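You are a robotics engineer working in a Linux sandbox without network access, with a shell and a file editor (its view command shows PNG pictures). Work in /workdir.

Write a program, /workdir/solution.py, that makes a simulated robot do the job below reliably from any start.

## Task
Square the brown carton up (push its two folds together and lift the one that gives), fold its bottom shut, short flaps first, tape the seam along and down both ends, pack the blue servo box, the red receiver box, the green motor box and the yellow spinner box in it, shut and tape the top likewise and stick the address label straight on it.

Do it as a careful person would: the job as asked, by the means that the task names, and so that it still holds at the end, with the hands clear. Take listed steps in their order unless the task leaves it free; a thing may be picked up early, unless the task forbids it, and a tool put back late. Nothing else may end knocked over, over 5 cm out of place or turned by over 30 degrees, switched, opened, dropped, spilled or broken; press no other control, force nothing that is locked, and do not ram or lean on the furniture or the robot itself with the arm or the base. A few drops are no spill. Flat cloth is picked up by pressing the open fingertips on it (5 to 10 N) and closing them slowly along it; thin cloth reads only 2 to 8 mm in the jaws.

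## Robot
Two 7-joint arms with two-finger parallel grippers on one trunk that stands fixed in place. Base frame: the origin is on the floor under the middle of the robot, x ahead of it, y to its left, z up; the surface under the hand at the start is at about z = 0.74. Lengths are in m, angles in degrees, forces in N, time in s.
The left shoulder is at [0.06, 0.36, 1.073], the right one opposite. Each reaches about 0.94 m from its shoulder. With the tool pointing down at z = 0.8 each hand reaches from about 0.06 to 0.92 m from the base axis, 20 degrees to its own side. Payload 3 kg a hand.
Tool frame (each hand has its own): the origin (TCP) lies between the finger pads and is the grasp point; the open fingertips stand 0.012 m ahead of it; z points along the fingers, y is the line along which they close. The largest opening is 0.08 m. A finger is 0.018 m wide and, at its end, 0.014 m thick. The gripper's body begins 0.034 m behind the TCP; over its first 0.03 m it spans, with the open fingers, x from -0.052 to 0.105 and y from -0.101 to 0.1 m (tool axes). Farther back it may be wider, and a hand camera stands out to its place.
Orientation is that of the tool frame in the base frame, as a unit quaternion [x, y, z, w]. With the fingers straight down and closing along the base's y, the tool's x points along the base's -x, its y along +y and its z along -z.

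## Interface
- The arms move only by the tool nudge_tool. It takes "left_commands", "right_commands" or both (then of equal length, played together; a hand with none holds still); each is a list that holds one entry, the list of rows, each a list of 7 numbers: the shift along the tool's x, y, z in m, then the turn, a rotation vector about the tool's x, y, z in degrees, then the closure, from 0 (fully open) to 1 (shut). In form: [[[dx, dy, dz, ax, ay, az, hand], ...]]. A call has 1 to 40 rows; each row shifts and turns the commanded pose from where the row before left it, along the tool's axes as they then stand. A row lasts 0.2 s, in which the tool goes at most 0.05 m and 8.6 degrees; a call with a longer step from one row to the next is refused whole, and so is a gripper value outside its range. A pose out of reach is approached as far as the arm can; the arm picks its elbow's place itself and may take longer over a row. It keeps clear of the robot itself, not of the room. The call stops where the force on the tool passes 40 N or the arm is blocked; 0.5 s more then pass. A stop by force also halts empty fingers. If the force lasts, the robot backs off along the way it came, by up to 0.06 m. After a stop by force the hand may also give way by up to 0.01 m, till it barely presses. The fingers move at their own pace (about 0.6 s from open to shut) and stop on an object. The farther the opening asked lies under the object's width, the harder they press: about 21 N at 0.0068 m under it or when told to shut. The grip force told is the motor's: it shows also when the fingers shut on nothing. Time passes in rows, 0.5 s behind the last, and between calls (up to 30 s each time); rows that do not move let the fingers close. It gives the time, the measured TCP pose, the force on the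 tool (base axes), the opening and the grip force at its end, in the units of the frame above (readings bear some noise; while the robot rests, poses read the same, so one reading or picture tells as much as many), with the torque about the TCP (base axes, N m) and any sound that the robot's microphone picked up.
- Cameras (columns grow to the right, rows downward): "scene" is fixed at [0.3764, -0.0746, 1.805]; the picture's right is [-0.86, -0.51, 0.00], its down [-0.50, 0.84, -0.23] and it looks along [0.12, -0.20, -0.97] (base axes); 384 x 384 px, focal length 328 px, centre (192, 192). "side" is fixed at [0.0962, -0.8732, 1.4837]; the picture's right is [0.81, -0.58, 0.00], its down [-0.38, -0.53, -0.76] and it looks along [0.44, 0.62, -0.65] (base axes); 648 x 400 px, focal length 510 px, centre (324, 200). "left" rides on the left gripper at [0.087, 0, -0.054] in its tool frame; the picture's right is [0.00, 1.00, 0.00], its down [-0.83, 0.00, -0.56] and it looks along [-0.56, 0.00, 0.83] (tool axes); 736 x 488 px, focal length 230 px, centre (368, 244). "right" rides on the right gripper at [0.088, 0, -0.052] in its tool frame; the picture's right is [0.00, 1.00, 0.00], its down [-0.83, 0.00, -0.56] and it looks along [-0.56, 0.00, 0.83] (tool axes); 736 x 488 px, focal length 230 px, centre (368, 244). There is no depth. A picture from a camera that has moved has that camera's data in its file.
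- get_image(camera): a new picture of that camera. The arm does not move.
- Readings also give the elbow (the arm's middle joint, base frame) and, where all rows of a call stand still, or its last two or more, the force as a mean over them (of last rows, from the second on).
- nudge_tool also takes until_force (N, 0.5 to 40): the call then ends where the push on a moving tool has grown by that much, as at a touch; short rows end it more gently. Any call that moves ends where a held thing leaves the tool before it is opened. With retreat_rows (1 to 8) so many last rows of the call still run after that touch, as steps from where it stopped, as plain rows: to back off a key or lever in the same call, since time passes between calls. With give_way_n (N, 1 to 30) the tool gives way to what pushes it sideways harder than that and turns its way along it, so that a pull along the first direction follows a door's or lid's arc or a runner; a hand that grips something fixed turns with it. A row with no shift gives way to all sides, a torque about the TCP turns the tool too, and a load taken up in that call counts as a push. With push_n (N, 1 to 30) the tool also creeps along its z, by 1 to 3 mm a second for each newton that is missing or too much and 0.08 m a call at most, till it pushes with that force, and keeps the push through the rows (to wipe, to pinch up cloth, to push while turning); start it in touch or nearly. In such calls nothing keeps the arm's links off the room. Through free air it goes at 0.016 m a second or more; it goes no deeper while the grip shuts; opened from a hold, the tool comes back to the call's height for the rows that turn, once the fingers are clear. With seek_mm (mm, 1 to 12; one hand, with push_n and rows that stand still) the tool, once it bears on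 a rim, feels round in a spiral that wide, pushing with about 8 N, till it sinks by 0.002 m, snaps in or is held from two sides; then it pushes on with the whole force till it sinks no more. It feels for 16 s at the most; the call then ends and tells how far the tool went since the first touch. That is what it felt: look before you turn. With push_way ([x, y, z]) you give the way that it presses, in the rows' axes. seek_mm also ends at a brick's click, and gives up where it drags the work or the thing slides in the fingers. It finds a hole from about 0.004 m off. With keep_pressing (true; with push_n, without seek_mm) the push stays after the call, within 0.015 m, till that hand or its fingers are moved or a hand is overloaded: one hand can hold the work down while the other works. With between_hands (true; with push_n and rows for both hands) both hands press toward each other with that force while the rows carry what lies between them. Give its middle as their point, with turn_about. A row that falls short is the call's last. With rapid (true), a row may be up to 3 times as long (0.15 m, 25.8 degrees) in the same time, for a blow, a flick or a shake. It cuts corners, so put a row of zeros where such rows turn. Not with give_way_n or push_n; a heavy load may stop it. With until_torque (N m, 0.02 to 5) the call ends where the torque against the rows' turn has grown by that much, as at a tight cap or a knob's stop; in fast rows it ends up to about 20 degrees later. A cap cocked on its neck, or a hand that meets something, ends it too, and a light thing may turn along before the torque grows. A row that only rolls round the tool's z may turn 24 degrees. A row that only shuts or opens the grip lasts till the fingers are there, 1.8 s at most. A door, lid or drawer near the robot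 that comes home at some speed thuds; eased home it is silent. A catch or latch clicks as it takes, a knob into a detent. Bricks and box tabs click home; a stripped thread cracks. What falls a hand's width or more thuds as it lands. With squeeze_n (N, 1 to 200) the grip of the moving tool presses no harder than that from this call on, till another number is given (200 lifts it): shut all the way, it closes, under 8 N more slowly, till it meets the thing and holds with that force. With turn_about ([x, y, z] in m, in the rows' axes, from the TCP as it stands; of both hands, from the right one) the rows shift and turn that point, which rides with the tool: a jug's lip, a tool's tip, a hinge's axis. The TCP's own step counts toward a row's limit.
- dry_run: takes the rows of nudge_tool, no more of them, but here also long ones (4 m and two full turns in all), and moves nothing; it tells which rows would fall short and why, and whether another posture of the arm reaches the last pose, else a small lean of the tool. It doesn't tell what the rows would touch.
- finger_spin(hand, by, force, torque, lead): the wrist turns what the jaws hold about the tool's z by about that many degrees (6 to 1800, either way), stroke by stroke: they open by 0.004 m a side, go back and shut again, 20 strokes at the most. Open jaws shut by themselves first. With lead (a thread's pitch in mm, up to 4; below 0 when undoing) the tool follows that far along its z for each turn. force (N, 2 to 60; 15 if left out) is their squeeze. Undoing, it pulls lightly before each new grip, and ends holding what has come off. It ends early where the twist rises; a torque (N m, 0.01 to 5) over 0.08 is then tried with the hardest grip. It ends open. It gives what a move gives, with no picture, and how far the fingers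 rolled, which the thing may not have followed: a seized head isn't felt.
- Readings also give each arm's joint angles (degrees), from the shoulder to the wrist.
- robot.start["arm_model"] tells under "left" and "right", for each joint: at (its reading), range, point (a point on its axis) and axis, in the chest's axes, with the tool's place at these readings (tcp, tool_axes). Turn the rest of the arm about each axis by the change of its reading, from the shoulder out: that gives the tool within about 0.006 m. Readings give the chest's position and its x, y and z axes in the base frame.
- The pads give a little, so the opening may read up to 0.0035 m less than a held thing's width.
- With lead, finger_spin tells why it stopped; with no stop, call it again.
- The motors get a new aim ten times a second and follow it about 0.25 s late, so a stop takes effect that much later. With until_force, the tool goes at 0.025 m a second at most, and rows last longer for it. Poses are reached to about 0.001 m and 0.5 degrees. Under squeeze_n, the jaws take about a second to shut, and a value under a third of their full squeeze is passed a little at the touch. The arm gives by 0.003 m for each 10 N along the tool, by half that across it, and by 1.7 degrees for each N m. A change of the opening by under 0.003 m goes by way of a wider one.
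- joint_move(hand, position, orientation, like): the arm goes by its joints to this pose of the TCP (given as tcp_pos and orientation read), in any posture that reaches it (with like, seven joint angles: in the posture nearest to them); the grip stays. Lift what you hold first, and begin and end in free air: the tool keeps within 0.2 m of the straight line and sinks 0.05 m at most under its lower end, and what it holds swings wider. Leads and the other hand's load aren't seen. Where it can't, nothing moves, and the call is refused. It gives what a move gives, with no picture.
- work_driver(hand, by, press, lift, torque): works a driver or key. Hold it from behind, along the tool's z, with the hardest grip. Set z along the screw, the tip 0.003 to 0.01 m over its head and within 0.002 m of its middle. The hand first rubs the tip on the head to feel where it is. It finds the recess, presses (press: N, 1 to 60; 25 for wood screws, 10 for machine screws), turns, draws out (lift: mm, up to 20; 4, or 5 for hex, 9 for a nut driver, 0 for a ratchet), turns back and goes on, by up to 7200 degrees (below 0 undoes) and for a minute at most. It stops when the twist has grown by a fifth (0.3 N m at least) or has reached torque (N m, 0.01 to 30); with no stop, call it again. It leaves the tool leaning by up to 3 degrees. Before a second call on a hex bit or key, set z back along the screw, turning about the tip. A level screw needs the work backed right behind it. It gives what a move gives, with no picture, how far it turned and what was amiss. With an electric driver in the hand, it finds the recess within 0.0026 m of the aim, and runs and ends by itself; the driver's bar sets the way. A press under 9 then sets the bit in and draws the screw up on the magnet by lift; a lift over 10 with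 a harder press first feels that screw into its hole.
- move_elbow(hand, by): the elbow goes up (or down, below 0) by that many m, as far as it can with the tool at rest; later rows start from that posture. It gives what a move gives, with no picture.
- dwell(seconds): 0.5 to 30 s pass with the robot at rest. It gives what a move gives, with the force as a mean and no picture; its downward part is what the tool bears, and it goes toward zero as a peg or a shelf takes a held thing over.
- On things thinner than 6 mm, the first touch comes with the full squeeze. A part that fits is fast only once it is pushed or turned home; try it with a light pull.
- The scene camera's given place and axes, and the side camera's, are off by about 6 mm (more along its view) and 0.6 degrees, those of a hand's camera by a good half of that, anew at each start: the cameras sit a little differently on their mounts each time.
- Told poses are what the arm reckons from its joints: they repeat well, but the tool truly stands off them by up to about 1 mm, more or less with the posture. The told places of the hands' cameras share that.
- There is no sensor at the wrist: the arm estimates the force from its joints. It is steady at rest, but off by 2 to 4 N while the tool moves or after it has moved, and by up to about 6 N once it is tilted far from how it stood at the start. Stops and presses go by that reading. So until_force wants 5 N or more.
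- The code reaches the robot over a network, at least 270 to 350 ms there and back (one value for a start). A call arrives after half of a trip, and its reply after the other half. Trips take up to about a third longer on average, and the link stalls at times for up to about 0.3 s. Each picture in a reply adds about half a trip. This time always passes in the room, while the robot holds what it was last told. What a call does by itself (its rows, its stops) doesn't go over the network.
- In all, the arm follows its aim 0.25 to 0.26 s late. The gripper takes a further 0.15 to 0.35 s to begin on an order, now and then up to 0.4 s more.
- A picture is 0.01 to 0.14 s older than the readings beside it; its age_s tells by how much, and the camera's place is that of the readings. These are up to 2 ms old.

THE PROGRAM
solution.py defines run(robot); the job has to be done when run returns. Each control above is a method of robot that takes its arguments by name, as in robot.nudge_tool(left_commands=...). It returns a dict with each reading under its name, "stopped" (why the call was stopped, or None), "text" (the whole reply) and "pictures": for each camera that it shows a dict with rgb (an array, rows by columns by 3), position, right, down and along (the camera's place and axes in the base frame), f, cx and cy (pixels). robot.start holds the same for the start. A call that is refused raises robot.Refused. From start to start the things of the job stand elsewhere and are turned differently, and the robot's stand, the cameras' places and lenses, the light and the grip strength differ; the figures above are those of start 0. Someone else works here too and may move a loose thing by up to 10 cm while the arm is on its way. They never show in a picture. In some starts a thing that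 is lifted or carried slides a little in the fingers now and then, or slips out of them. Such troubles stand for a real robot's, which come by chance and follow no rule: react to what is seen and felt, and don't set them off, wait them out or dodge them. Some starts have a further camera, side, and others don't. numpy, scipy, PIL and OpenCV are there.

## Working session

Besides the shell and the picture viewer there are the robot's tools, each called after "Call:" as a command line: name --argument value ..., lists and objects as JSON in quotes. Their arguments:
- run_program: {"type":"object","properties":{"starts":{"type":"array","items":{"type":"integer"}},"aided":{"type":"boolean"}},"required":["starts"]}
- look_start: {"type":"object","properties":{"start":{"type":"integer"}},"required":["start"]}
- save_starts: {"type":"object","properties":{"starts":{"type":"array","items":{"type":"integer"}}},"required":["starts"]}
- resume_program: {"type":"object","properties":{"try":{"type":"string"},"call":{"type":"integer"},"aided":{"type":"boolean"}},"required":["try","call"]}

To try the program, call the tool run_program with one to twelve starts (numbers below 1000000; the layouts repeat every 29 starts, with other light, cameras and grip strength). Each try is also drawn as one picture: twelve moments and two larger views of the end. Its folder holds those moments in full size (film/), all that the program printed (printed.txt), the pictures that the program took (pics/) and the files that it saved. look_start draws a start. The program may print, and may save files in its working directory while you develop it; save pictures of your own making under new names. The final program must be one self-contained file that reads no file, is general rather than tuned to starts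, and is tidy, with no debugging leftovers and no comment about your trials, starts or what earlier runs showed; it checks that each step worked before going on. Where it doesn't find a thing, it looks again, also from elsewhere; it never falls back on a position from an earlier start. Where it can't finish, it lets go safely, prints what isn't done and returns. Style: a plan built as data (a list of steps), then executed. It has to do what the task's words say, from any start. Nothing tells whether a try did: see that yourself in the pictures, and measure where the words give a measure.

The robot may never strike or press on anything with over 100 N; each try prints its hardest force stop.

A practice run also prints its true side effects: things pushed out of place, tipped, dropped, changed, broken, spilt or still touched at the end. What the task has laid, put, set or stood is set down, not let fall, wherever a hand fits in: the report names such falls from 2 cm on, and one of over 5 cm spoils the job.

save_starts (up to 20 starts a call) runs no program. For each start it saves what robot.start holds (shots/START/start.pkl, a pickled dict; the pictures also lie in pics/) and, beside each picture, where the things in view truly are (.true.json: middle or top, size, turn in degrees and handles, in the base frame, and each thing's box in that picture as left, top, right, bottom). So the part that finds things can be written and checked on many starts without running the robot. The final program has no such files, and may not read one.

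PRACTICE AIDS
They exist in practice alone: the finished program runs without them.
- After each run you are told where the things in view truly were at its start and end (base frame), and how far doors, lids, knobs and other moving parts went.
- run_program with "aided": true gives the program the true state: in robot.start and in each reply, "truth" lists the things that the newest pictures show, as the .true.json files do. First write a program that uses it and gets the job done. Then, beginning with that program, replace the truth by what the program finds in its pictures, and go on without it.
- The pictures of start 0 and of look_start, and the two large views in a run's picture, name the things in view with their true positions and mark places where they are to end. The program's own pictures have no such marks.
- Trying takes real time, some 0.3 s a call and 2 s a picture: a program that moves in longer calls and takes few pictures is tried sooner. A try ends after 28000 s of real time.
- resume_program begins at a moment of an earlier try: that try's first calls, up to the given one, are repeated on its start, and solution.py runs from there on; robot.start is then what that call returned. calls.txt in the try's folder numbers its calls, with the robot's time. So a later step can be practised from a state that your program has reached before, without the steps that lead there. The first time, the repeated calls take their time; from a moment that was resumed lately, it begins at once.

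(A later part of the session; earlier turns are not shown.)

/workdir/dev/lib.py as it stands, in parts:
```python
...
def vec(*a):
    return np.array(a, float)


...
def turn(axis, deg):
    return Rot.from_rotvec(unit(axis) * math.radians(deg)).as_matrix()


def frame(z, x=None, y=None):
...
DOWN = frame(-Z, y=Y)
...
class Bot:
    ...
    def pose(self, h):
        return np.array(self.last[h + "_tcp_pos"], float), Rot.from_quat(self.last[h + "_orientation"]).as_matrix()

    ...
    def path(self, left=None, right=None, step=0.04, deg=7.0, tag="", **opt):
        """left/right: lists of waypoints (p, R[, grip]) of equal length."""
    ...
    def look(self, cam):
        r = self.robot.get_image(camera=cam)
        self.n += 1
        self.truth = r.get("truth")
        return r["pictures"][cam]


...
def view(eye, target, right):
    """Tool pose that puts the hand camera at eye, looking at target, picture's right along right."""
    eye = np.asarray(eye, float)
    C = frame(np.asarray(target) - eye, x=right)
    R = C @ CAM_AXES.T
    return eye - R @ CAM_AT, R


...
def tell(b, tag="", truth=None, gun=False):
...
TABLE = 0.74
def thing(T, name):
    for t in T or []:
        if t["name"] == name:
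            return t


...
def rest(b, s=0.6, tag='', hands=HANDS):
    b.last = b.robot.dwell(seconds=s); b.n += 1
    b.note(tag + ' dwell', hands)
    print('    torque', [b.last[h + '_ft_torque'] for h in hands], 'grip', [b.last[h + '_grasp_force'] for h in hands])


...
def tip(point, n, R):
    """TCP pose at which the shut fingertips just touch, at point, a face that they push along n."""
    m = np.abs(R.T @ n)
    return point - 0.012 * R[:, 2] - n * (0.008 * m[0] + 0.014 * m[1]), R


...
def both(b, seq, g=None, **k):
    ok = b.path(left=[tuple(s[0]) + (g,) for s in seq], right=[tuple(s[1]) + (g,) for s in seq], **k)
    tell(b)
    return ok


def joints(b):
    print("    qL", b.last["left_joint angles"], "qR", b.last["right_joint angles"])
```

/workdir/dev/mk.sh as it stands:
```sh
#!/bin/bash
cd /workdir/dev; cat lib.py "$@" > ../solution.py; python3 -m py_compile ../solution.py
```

Call:
resume_program --try "028_start10" --call 115 --aided true

```text
start 10: the program ran to its end; ended at 454 s after 27 calls; force stops 0; side effects: parcel receiver was dropped, not set down; red receiver box was let fall 12 cm into its place; picture: runs/030_start10/film.png
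truly, at the start (base frame, m): brown carton middle [0.538, -0.269, 0.742], turned -90.0 degrees; blue servo box middle [0.733, -0.023, 0.754], turned -156.0 degrees; brown carton inside top [0.494, -0.269, 0.818], turned -90.0 degrees; red receiver box middle [0.469, -0.076, 0.752], turned -161.0 degrees; green motor box middle [0.393, -0.022, 0.76], turned -1.0 degrees; yellow spinner box middle [0.595, -0.012, 0.758], turned 171.0 degrees; address label middle [0.743, -0.144, 0.815], turned -90.0 degrees; brown carton back bottom flap middle [0.449, -0.419, 0.751], turned to 0.0 degrees (shut 90.0, open 0.0); brown carton back wall middle [0.538, -0.419, 0.751], turned to 178.0 degrees (shut 90.0, open 0.0); brown carton back top flap middle [0.627, -0.419, 0.751], turned to 0.0 degrees (shut 90.0, open 0.0); grey sock middle [0.705, 0.126, 0.771], its own corners (two of the hem, then the upper outer ends) [[0.659, 0.146, 0.743], [0.695, 0.106, 0.754], [0.713, 0.134, 0.741], [0.73, 0.181, 0.742]], the middle of its top edge [0.713, 0.139, 0.83], 22% lying open; red tape gun middle [0.582, -0.66, 0.769], turned 10.0 degrees; grey sock middle [0.561, 0.13, 0.769], its own corners (two of the hem, then the upper outer ends) [[0.535, 0.095, 0.745], [0.59, 0.147, 0.749], [0.548, 0.166, 0.75], [0.593, 0.171, 0.75]], the middle of its top edge [0.559, 0.091, 0.775], 21% lying open; brown carton front bottom flap middle [0.449, -0.269, 0.742], turned to 0.0 degrees (shut 90.0, open 0.0); brown carton left bottom flap middle [0.453, -0.239, 0.748], turned to 0.0 degrees (shut 90.0, open 0.0); brown carton left wall middle [0.538, -0.239, 0.748], turned to 2.0 degrees (shut 90.0, open 0.0)
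truly, at the end (base frame, m): brown carton middle [0.552, -0.241, 0.792], turned 5.0 degrees; blue servo box middle [0.733, -0.023, 0.754], turned -156.0 degrees; brown carton inside top [0.56, -0.317, 0.748], turned 5.0 degrees; red receiver box middle [0.545, -0.305, 0.758], turned -178.0 degrees; green motor box middle [0.393, -0.022, 0.76], turned -1.0 degrees; yellow spinner box middle [0.604, -0.311, 0.765], turned -174.0 degrees; address label middle [0.743, -0.144, 0.815], turned -90.0 degrees; brown carton left top flap middle [0.456, -0.327, 0.877], turned to -0.0 degrees (shut 90.0, open 0.0); brown carton front top flap middle [0.549, -0.209, 0.864], turned to -57.1 degrees (shut 90.0, open 0.0); brown carton right top flap middle [0.669, -0.307, 0.877], turned to -0.0 degrees (shut 90.0, open 0.0); brown carton back top flap middle [0.576, -0.424, 0.864], turned to -56.0 degrees (shut 90.0, open 0.0); brown carton left wall middle [0.456, -0.327, 0.792], turned to 87.4 degrees (shut 90.0, open 0.0); brown carton back wall middle [0.573, -0.393, 0.792], turned to 92.6 degrees (shut 90.0, open 0.0); brown carton right wall middle [0.669, -0.307, 0.792], turned to 87.4 degrees (shut 90.0, open 0.0); brown carton left bottom flap middle [0.494, -0.322, 0.746], turned to 90.0 degrees (shut 90.0, open 0.0); brown carton front bottom flap middle [0.556, -0.279, 0.742], turned to 90.3 degrees (shut 90.0, open 0.0)
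truly, parts that move: brown carton back bottom flap turns from 90 (shut) to 0 (open) degrees: 0 at the start, 0 to 90.1 on the way, 90 at the end; brown carton back wall turns from 90 (shut) to 0 (open) degrees: 178 at the start, 92.6 to 178 on the way, 92.6 at the end; brown carton back top flap turns from 90 (shut) to 0 (open) degrees: 0 at the start, -108 to 0.9 on the way, -56 at the end; brown carton front bottom flap turns from 90 (shut) to 0 (open) degrees: 0 at the start, 0 to 90.3 on the way, 90.3 at the end; brown carton left bottom flap turns from 90 (shut) to 0 (open) degrees: 0 at the start, 0 to 90.6 on the way, 90 at the end; brown carton left wall turns from 90 (shut) to 0 (open) degrees: 2 at the start, 2 to 87.4 on the way, 87.4 at the end; brown carton front top flap turns from 90 (shut) to 0 (open) degrees: 1 at the start, -109.5 to 1 on the way, -57.1 at the end; brown carton right top flap turns from 90 (shut) to 0 (open) degrees: -0 at the start, -0 to -0 on the way, -0 at the end
e-0,1,0 F1,2,0 w0.0
   T : C[0.55, -0.228, 0.792] y3 t90 Bb=90 Bt=-3 Bw=93 Fb=90 Ft=-4 Lt=-0 Lw=87 Rt=-0 Rw=87 
[4] t402 |L 551,-177,893 e-1,-2,2 F-3,-6,4 w0.0 |R 565,-433,893 e0,0,2 F1,5,5 w0.0
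   T : C[0.55, -0.228, 0.792] y3 t90 Bb=90 Bt=-58 Bw=93 Fb=90 Ft=-59 Lt=-0 Lw=87 Rt=-0 Rw=87 
[5] t404 |L 550,-164,861 e-0,-1,2 F-3,-4,6 w0.0 |R 566,-445,862 e0,0,3 F-0,3,4 w0.0
   T : C[0.55, -0.228, 0.792] y3 t90 Bb=90 Bt=-88 Bw=93 Fb=90 Ft=-89 Lt=-0 Lw=87 Rt=-0 Rw=87 
[6] t406 |L 551,-166,837 e0,-1,2 F-2,-2,6 w0.0 |R 566,-443,838 e1,-0,3 F0,2,3 w0.0
   T : C[0.55, -0.228, 0.792] y3 t90 Bb=90 Bt=-108 Bw=93 Fb=90 Ft=-110 Lb=91 Lt=-0 Rb=90 Rt=-0 
[8] t408 |L 552,-202,1010 e-0,-0,-0 F-2,-1,-2 w0.0 |R 563,-407,1011 e0,-0,1 F2,1,-1 w0.0
   T : C[0.55, -0.229, 0.792] y3 t90 Bb=90 Bt=-56 Bw=93 Fb=90 Ft=-57 Lt=-0 Lw=87 Rt=-0 Rw=87 
   T : C[0.55, -0.229, 0.792] y3 t90 Bb=90 Bt=-56 Bw=93 Fb=90 Ft=-57 Lt=-0 Lw=87 Rt=-0 Rw=87 
[10] t413 |L 400,300,1100 e0,-0,0 F-0,-0,1 w0.0 |R 500,-450,1051 e0,0,1 F1,1,0 w0.0
[11] t418 |R 595,-12,779 e-0,-0,1 F0,1,-1 w80.0
[12] dwell t420 |R 595,-12,779 e-0,-0,1 F0,1,-0 w80.0
    torque [[-0.27, 0.14, 0.02]] grip [0.1]
[13] t422 |R 595,-12,829 e-0,-0,1 F1,1,-1 w52.8
[14] dwell t424 |R 595,-12,829 e0,-0,1 F1,0,-0 w52.8
    torque [[-0.15, 0.17, 0.0]] grip [33.8]
[15] t426 |R 594,-12,1021 e-1,-0,1 F1,0,0 w52.8
[16] t429 |R 598,-301,841 e0,1,1 F0,2,1 w52.8
   T : C[0.55, -0.229, 0.792] y3 t90 Bb=90 Bt=-56 Bw=93 Fb=90 Ft=-57 Lb=90 Rb=90 Rt=-0 Rw=87 
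    qL [-19.4, -42.3, 25.3, 149.4, 17.8, 70.7, -6.3] qR [-12.4, 22.0, 17.7, 129.0, -12.9, 30.2, 12.0]
[17] t432 |R 599,-301,817 e1,1,27 F-1,1,4 w52.8 STOP stopped in row 10 (right hand): the force on the tool changed by as much as was asked; the commanded pose now 
   T : C[0.55, -0.229, 0.792] y3 t90 Bb=90 Bt=-65 Bw=93 Fb=90 Ft=-68 Lb=90 Rb=90 Rt=-0 Rw=87 
[20] t437 |R 597,-303,1018 e-1,-1,-2 F1,1,-1 w71.8
   T : C[0.55, -0.229, 0.792] y3 t90 Bb=90 Bt=-56 Bw=93 Ft=-57 Lt=-0 Lw=87 Rb=90 Rt=-0 Rw=87 
[21] t441 |R 468,-77,763 e-1,-1,-3 F0,1,1 w80.0
[22] dwell t443 |R 468,-76,764 e-1,-1,-2 F0,1,1 w80.0
    torque [[-0.24, 0.07, 0.07]] grip [0.0]
[23] t445 |R 469,-76,814 e-0,-1,-2 F0,1,-1 w63.1
[24] dwell t447 |R 469,-76,814 e-0,-0,-2 F0,2,-0 w62.9
    torque [[-0.27, 0.11, -0.02]] grip [34.2]
[25] t449 |R 469,-76,1018 e-0,-0,-2 F-0,1,-1 w62.9
[26] t453 |R 538,-305,1018 e-0,-0,-2 F0,1,-0 w80.0 SND heard: thud
   T : C[0.552, -0.241, 0.792] y5 t90 Bt=-56 Bw=93 Fb=90 Ft=-57 Lb=90 Lt=-0 Lw=87 Rt=-0 Rw=87
```

```bash
cd /workdir; cat >> dev/lib.py <<'E'


def true_carton(b, look=None):
    """centre, length direction (truth)."""
    if look:
        b.look(look); T = b.truth
    else:
        T = b.last['truth']
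    f = thing(T, 'brown carton')
    bk = thing(T, 'brown carton back wall')
    t = turn(Z, f['yaw']) @ X
    if bk:
        return (np.array(f['centre']) + bk['centre']) / 2, t
    ins = thing(T, 'brown carton inside')
    a = np.cross(Z, t); a = a * np.sign(a @ (np.array(ins['top']) - f['centre']))
    return np.array(f['centre']) + a * 0.0768, t


def flap_touch(c, n, half, rise, phi, r, R, inward=True, gap=0.0):
    f = math.radians(phi)
    d = Z * math.cos(f) + n * math.sin(f)
    o = (Z * math.sin(f) - n * math.cos(f)) * (1 if inward else -1)
    return tip(c - n * half + Z * rise + d * r + o * (0.002 + gap), -o, R)


def lean(n, tilt, x):
    return turn(np.cross(Z, n), -tilt) @ frame(-Z, x=x)


def up(pair, dz):
    return [(p + Z * dz, R) for p, R in pair]
E
cat > dev/e14.py <<'E'

def run(robot):
    b = Bot(robot); tell(b)
    c=vec(0.558,-0.304,0.792); a=turn(Z,3)@Y; t=np.cross(a,Z)
    def splay(phi,r,tilt=25,gap=0.0):
        return [flap_touch(c,n,0.0765,0.0505,phi,r,lean(n,tilt,-n),False,gap) for n in (-a,a)]
    b.path(left=[(vec(0.5,-0.05,1.08),DOWN)],right=[(vec(0.55,-0.5,1.08),DOWN)])
    if not both(b,[up(splay(0,0.06,gap=0.006),0.08)],g=1): return
    if not both(b,[splay(0,0.062,gap=0.006)],step=0.02): return
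    if not both(b,[splay(p,0.06-0.015*max(0,-p-60)/65,25-15*max(0,-p-60)/65) for p in range(0,-126,-5)]): return
    rest(b,2)
    both(b,[splay(p,0.045,10) for p in range(-115,-54,10)]+[up(splay(-55,0.045,15),0.12)])
    # Y2
    P=c-t*0.1068+Z*0.105; R=frame(-Z,x=-a)
    b.path(left=[(vec(0.45,0.05,1.1),None),(vec(0.35,0.35,1.1),DOWN)],right=[(P+Z*0.1,R,0.5),(P+Z*0.06,R,0.5)]); joints(b)
    b.path(right=[(P,R,0.5),(P,R,1),(P,R,1),(P+Z*0.004,R,1)],step=0.02); tell(b)
    c2=vec(0.56,-0.31,0.792)
    seq=[(c+(c2-c)*k+turn(Z,87*k)@(P-c)+Z*0.004,turn(Z,87*k)@R) for k in np.linspace(0,1,16)[1:]]
    p,R=seq[-1]
    b.path(right=seq+[(p-Z*0.004,R)]); tell(b); joints(b)
    b.path(right=[(None,None,0.5),(None,None,0.5),(p+Z*0.1,R,0.5)]); tell(b)
    c,t=true_carton(b,'side'); t=t*np.sign(t[1]); print(c,t)
    def pack(p,yaw,h,w,along,spot,side,z):
        R=turn(Z,yaw)@DOWN
        tcp=side*0.044 if abs(spot)>0.01 else side*0.012
        off=side*(spot-tcp)
        P=vec(p[0],p[1],TABLE+h-0.009+0.012)+R[:,0]*off
        g=1-min(0.08,w+0.025)/0.08
        b.path(right=[(vec(P[0],P[1],1.02),R,g),(P+Z*0.06,R,g),(P,R,g),(P,R,1),(P,R,1),(P+Z*0.04,R,1),(vec(P[0],P[1],1.0),R,1)],step=0.035)
        R=frame(-Z,x=-side*t); P=c+t*tcp
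        b.path(right=[(vec(P[0],P[1],1.0),R),(vec(P[0],P[1],z+0.02),R)]); 
        b.path(right=[(vec(P[0],P[1],z),R)],step=0.004,until_force=20); tell(b)
        g=1-(w+0.006)/0.08
        b.path(right=[(None,None,g),(None,None,g),(None,None,g),(vec(P[0],P[1],1.0),R,g)]); 
        print([(x['name'][:4],x['centre'],x['yaw'],x['tilt']) for x in b.last['truth'] if x['name'].endswith(' box')])
    pack((0.733,-0.023),24-90+180-180,0.028,0.045,0.06,0.061,1,0.808)
    pack((0.469,-0.076),19,0.024,0.065,0.042,-0.053,-1,0.808)
    pack((0.393,-0.022),-1,0.04,0.055,0.048,0,1,0.808)
    pack((0.595,-0.012),-9,0.036,0.055,0.04,0,1,0.8235)
    b.look('side'); b.look('right')
E
dev/mk.sh e14.py
```

```text
(no output)
```

Call:
resume_program --try "028_start10" --call 115 --aided true

```text
start 10: the program ran to its end; ended at 498 s after 29 calls; force stops 0; side effects: red receiver box was let fall 4 cm into its place; green motor box was let fall 3 cm into its place; picture: runs/031_start10/film.png
truly, at the start (base frame, m): brown carton middle [0.538, -0.269, 0.742], turned -90.0 degrees; blue servo box middle [0.733, -0.023, 0.754], turned -156.0 degrees; brown carton inside top [0.494, -0.269, 0.818], turned -90.0 degrees; red receiver box middle [0.469, -0.076, 0.752], turned -161.0 degrees; green motor box middle [0.393, -0.022, 0.76], turned -1.0 degrees; yellow spinner box middle [0.595, -0.012, 0.758], turned 171.0 degrees; address label middle [0.743, -0.144, 0.815], turned -90.0 degrees; brown carton back bottom flap middle [0.449, -0.419, 0.751], turned to 0.0 degrees (shut 90.0, open 0.0); brown carton back wall middle [0.538, -0.419, 0.751], turned to 178.0 degrees (shut 90.0, open 0.0); brown carton back top flap middle [0.627, -0.419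, 0.751], turned to 0.0 degrees (shut 90.0, open 0.0); grey sock middle [0.705, 0.126, 0.771], its own corners (two of the hem, then the upper outer ends) [[0.659, 0.146, 0.743], [0.695, 0.106, 0.754], [0.713, 0.134, 0.741], [0.73, 0.181, 0.742]], the middle of its top edge [0.713, 0.139, 0.83], 22% lying open; red tape gun middle [0.582, -0.66, 0.769], turned 10.0 degrees; grey sock middle [0.561, 0.13, 0.769], its own corners (two of the hem, then the upper outer ends) [[0.535, 0.095, 0.745], [0.59, 0.147, 0.749], [0.548, 0.166, 0.75], [0.593, 0.171, 0.75]], the middle of its top edge [0.559, 0.091, 0.775], 21% lying open; brown carton front bottom flap middle [0.449, -0.269, 0.742], turned to 0.0 degrees (shut 90.0, open 0.0); brown carton left bottom flap middle [0.453, -0.239, 0.748], turned to 0.0 degrees (shut 90.0, open 0.0); brown carton left wall middle [0.538, -0.239, 0.748], turned to 2.0 degrees (shut 90.0, open 0.0)
truly, at the end (base frame, m): brown carton middle [0.49, -0.309, 0.792], turned 87.0 degrees; blue servo box middle [0.733, -0.023, 0.754], turned -156.0 degrees; brown carton inside top [0.567, -0.313, 0.748], turned 87.0 degrees; red receiver box middle [0.565, -0.363, 0.759], turned 88.0 degrees; green motor box middle [0.567, -0.31, 0.764], turned 87.0 degrees; yellow spinner box middle [0.566, -0.311, 0.802], turned -93.0 degrees; address label middle [0.743, -0.144, 0.815], turned -90.0 degrees; brown carton right top flap middle [0.571, -0.203, 0.877], turned to -0.0 degrees (shut 90.0, open 0.0); brown carton left top flap middle [0.562, -0.416, 0.877], turned to -0.1 degrees (shut 90.0, open 0.0); brown carton front top flap middle [0.454, -0.308, 0.857], turned to -69.3 degrees (shut 90.0, open 0.0); brown carton back top flap middle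 [0.679, -0.311, 0.857], turned to -68.3 degrees (shut 90.0, open 0.0); brown carton back wall middle [0.644, -0.309, 0.792], turned to 92.6 degrees (shut 90.0, open 0.0); brown carton right wall middle [0.572, -0.203, 0.792], turned to 87.4 degrees (shut 90.0, open 0.0); brown carton left wall middle [0.562, -0.416, 0.792], turned to 87.4 degrees (shut 90.0, open 0.0); brown carton right bottom flap middle [0.571, -0.241, 0.746], turned to 90.0 degrees (shut 90.0, open 0.0); brown carton front bottom flap middle [0.528, -0.311, 0.742], turned to 90.2 degrees (shut 90.0, open 0.0)
truly, parts that move: brown carton back bottom flap turns from 90 (shut) to 0 (open) degrees: 0 at the start, 0 to 90.1 on the way, 90 at the end; brown carton back wall turns from 90 (shut) to 0 (open) degrees: 178 at the start, 92.6 to 178 on the way, 92.6 at the end; brown carton back top flap turns from 90 (shut) to 0 (open) degrees: 0 at the start, -121 to 0.9 on the way, -68.3 at the end; brown carton front bottom flap turns from 90 (shut) to 0 (open) degrees: 0 at the start, 0 to 90.3 on the way, 90.2 at the end; brown carton left bottom flap turns from 90 (shut) to 0 (open) degrees: 0 at the start, 0 to 90.7 on the way, 89.9 at the end; brown carton left wall turns from 90 (shut) to 0 (open) degrees: 2 at the start, 2 to 87.4 on the way, 87.4 at the end; brown carton front top flap turns from 90 (shut) to 0 (open) degrees: 1 at the start, -122 to 1 on the way, -69.3 at the end; brown carton right top flap turns from 90 (shut) to 0 (open) degrees: -0 at the start, -0 to -0 on the way, -0 at the end
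Ft=-69 Lb=91 Lt=-1 Lw=87 Rt=-0 
[9] t422 |R 560,-416,897 e-0,0,0 F0,1,3 w3.0
   T : C[0.489, -0.31, 0.792] y87 t90 Bb=90 Bt=-68 Bw=93 Fb=90 Ft=-69 Lb=91 Lt=-0 Lw=87 Rt=-0 
    qL [-28.4, -55.2, 24.8, 156.3, 20.8, 76.9, -18.6] qR [-1.6, 8.6, -4.8, 136.8, 1.6, 34.7, -187.7]
[10] t425 |R 559,-416,1002 e-1,0,1 F1,2,-0 w40.1
   T : C[0.49, -0.31, 0.792] y87 t90 Bb=90 Bt=-68 Bw=93 Fb=90 Ft=-69 Lb=91 Lt=-0 Lw=87 Rt=-0 
[ 0.5665 -0.31    0.792 ] [0.05233596 0.99862953 0.        ]
[12] t429 |R 686,-107,1016 e-40,-99,16 F1,1,0 w70.1
   SHORT ['right hand out of reach, approached as far as the arm can: row 13 (row 13: joint 7 at its end (1 is at the shoulder); short by 0.003 m and 1.0 degrees)']
[13] t436 |R 568,-266,827 e-1,0,-1 F1,1,2 w0.0
[14] t438 |R 569,-266,813 e0,0,5 F0,-1,14 w0.0
   T : C[0.49, -0.309, 0.792] y87 t90 Bb=90 Bt=-79 Bw=93 Fb=90 Ft=-83 Lb=91 Rb=90 Rt=-0 Rw=87 
[15] t442 |R 568,-265,1000 e-1,1,0 F2,1,0 w50.3
[('blue', [0.733, -0.023, 0.754], -156.0, 0), ('red ', [0.469, -0.076, 0.752], -161.0, 0), ('gree', [0.393, -0.022, 0.76], -1.0, 0), ('yell', [0.595, -0.012, 0.758], 171.0, 0)]
[16] t450 |R 460,-78,999 e0,1,-1 F0,1,-0 w62.9
[17] t455 |R 563,-354,829 e-1,0,1 F0,1,1 w62.9
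[18] t457 |R 565,-354,813 e1,0,5 F-1,-0,12 w62.9
   T : C[0.49, -0.309, 0.792] y87 t90 Bb=90 Bt=-79 Bw=93 Fb=90 Ft=-81 Lb=91 Lt=-0 Lw=87 Rb=90 
[19] t461 |R 563,-353,1000 e-1,1,-0 F1,2,-0 w70.9
[('blue', [0.733, -0.023, 0.754], -156.0, 0), ('red ', [0.565, -0.363, 0.759], 88.0, 0), ('gree', [0.393, -0.022, 0.76], -1.0, 0), ('yell', [0.595, -0.012, 0.758], 171.0, 0)]
[20] t469 |R 405,-21,998 e0,1,-2 F1,2,-1 w54.3
[21] t473 |R 566,-298,827 e-1,0,-1 F0,1,0 w54.3
[22] t475 |R 567,-298,813 e0,-0,5 F-3,2,12 w54.3
   T : C[0.49, -0.309, 0.792] y87 t90 Bb=90 Bt=-78 Bw=93 Fb=90 Lb=90 Lw=87 Rb=90 Rt=-0 Rw=87 
[23] t479 |R 566,-297,1000 e-1,1,-0 F-1,1,0 w61.4
[('blue', [0.733, -0.023, 0.754], -156.0, 0), ('red ', [0.565, -0.363, 0.759], 88.0, 0), ('gree', [0.567, -0.31, 0.764], 87.0, 1), ('yell', [0.595, -0.012, 0.758], 171.0, 0)]
[24] t487 |R 607,-13,998 e-0,1,-2 F1,1,-1 w52.8
[25] t492 |R 566,-297,843 e-1,1,-1 F-0,0,1 w52.8
[26] t494 |R 566,-298,823 e-1,0,-1 F-0,1,1 w52.8
   T : C[0.49, -0.309, 0.792] y87 t90 Bb=90 Bt=-68 Bw=93 Fb=90 Ft=-69 Lb=90 Rb=90 Rt=-0 Rw=87 
[27] t497 |R 566,-297,1000 e-1,1,-0 F0,1,-1 w61.0
[('blue', [0.733, -0.023, 0.754], -156.0, 0), ('red ', [0.565, -0.363, 0.759], 88.0, 0), ('gree', [0.567, -0.31, 0.764], 87.0, 1), ('yell', [0.566, -0.311, 0.802], -93.0, 1)]
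```

```bash
cd /workdir; cat > dev/e15.py <<'E'

def run(robot):
    b = Bot(robot)
    P=vec(0.5,-0.2,1.05)
    b.path(right=[(P,DOWN,0.3)],left=[view(P+vec(0,0.3,0.05),P+vec(0,0,0.05),X)])
    b.look('left'); print(b.pose('right'))
    b.path(right=[(P,turn(Z,90)@DOWN,0.3)])
    b.look('left'); print(b.pose('right'))
    b.path(right=[(P,DOWN,0.3),(P,turn(Z,-90)@DOWN,0.3)])
    b.look('left'); print(b.pose('right'))
    for k in range(4):
        b.path(right=[(P+Z*0.2,None),(P,None)]*10,step=0.02)
E
dev/mk.sh e15.py
```

```text
(no output)
```

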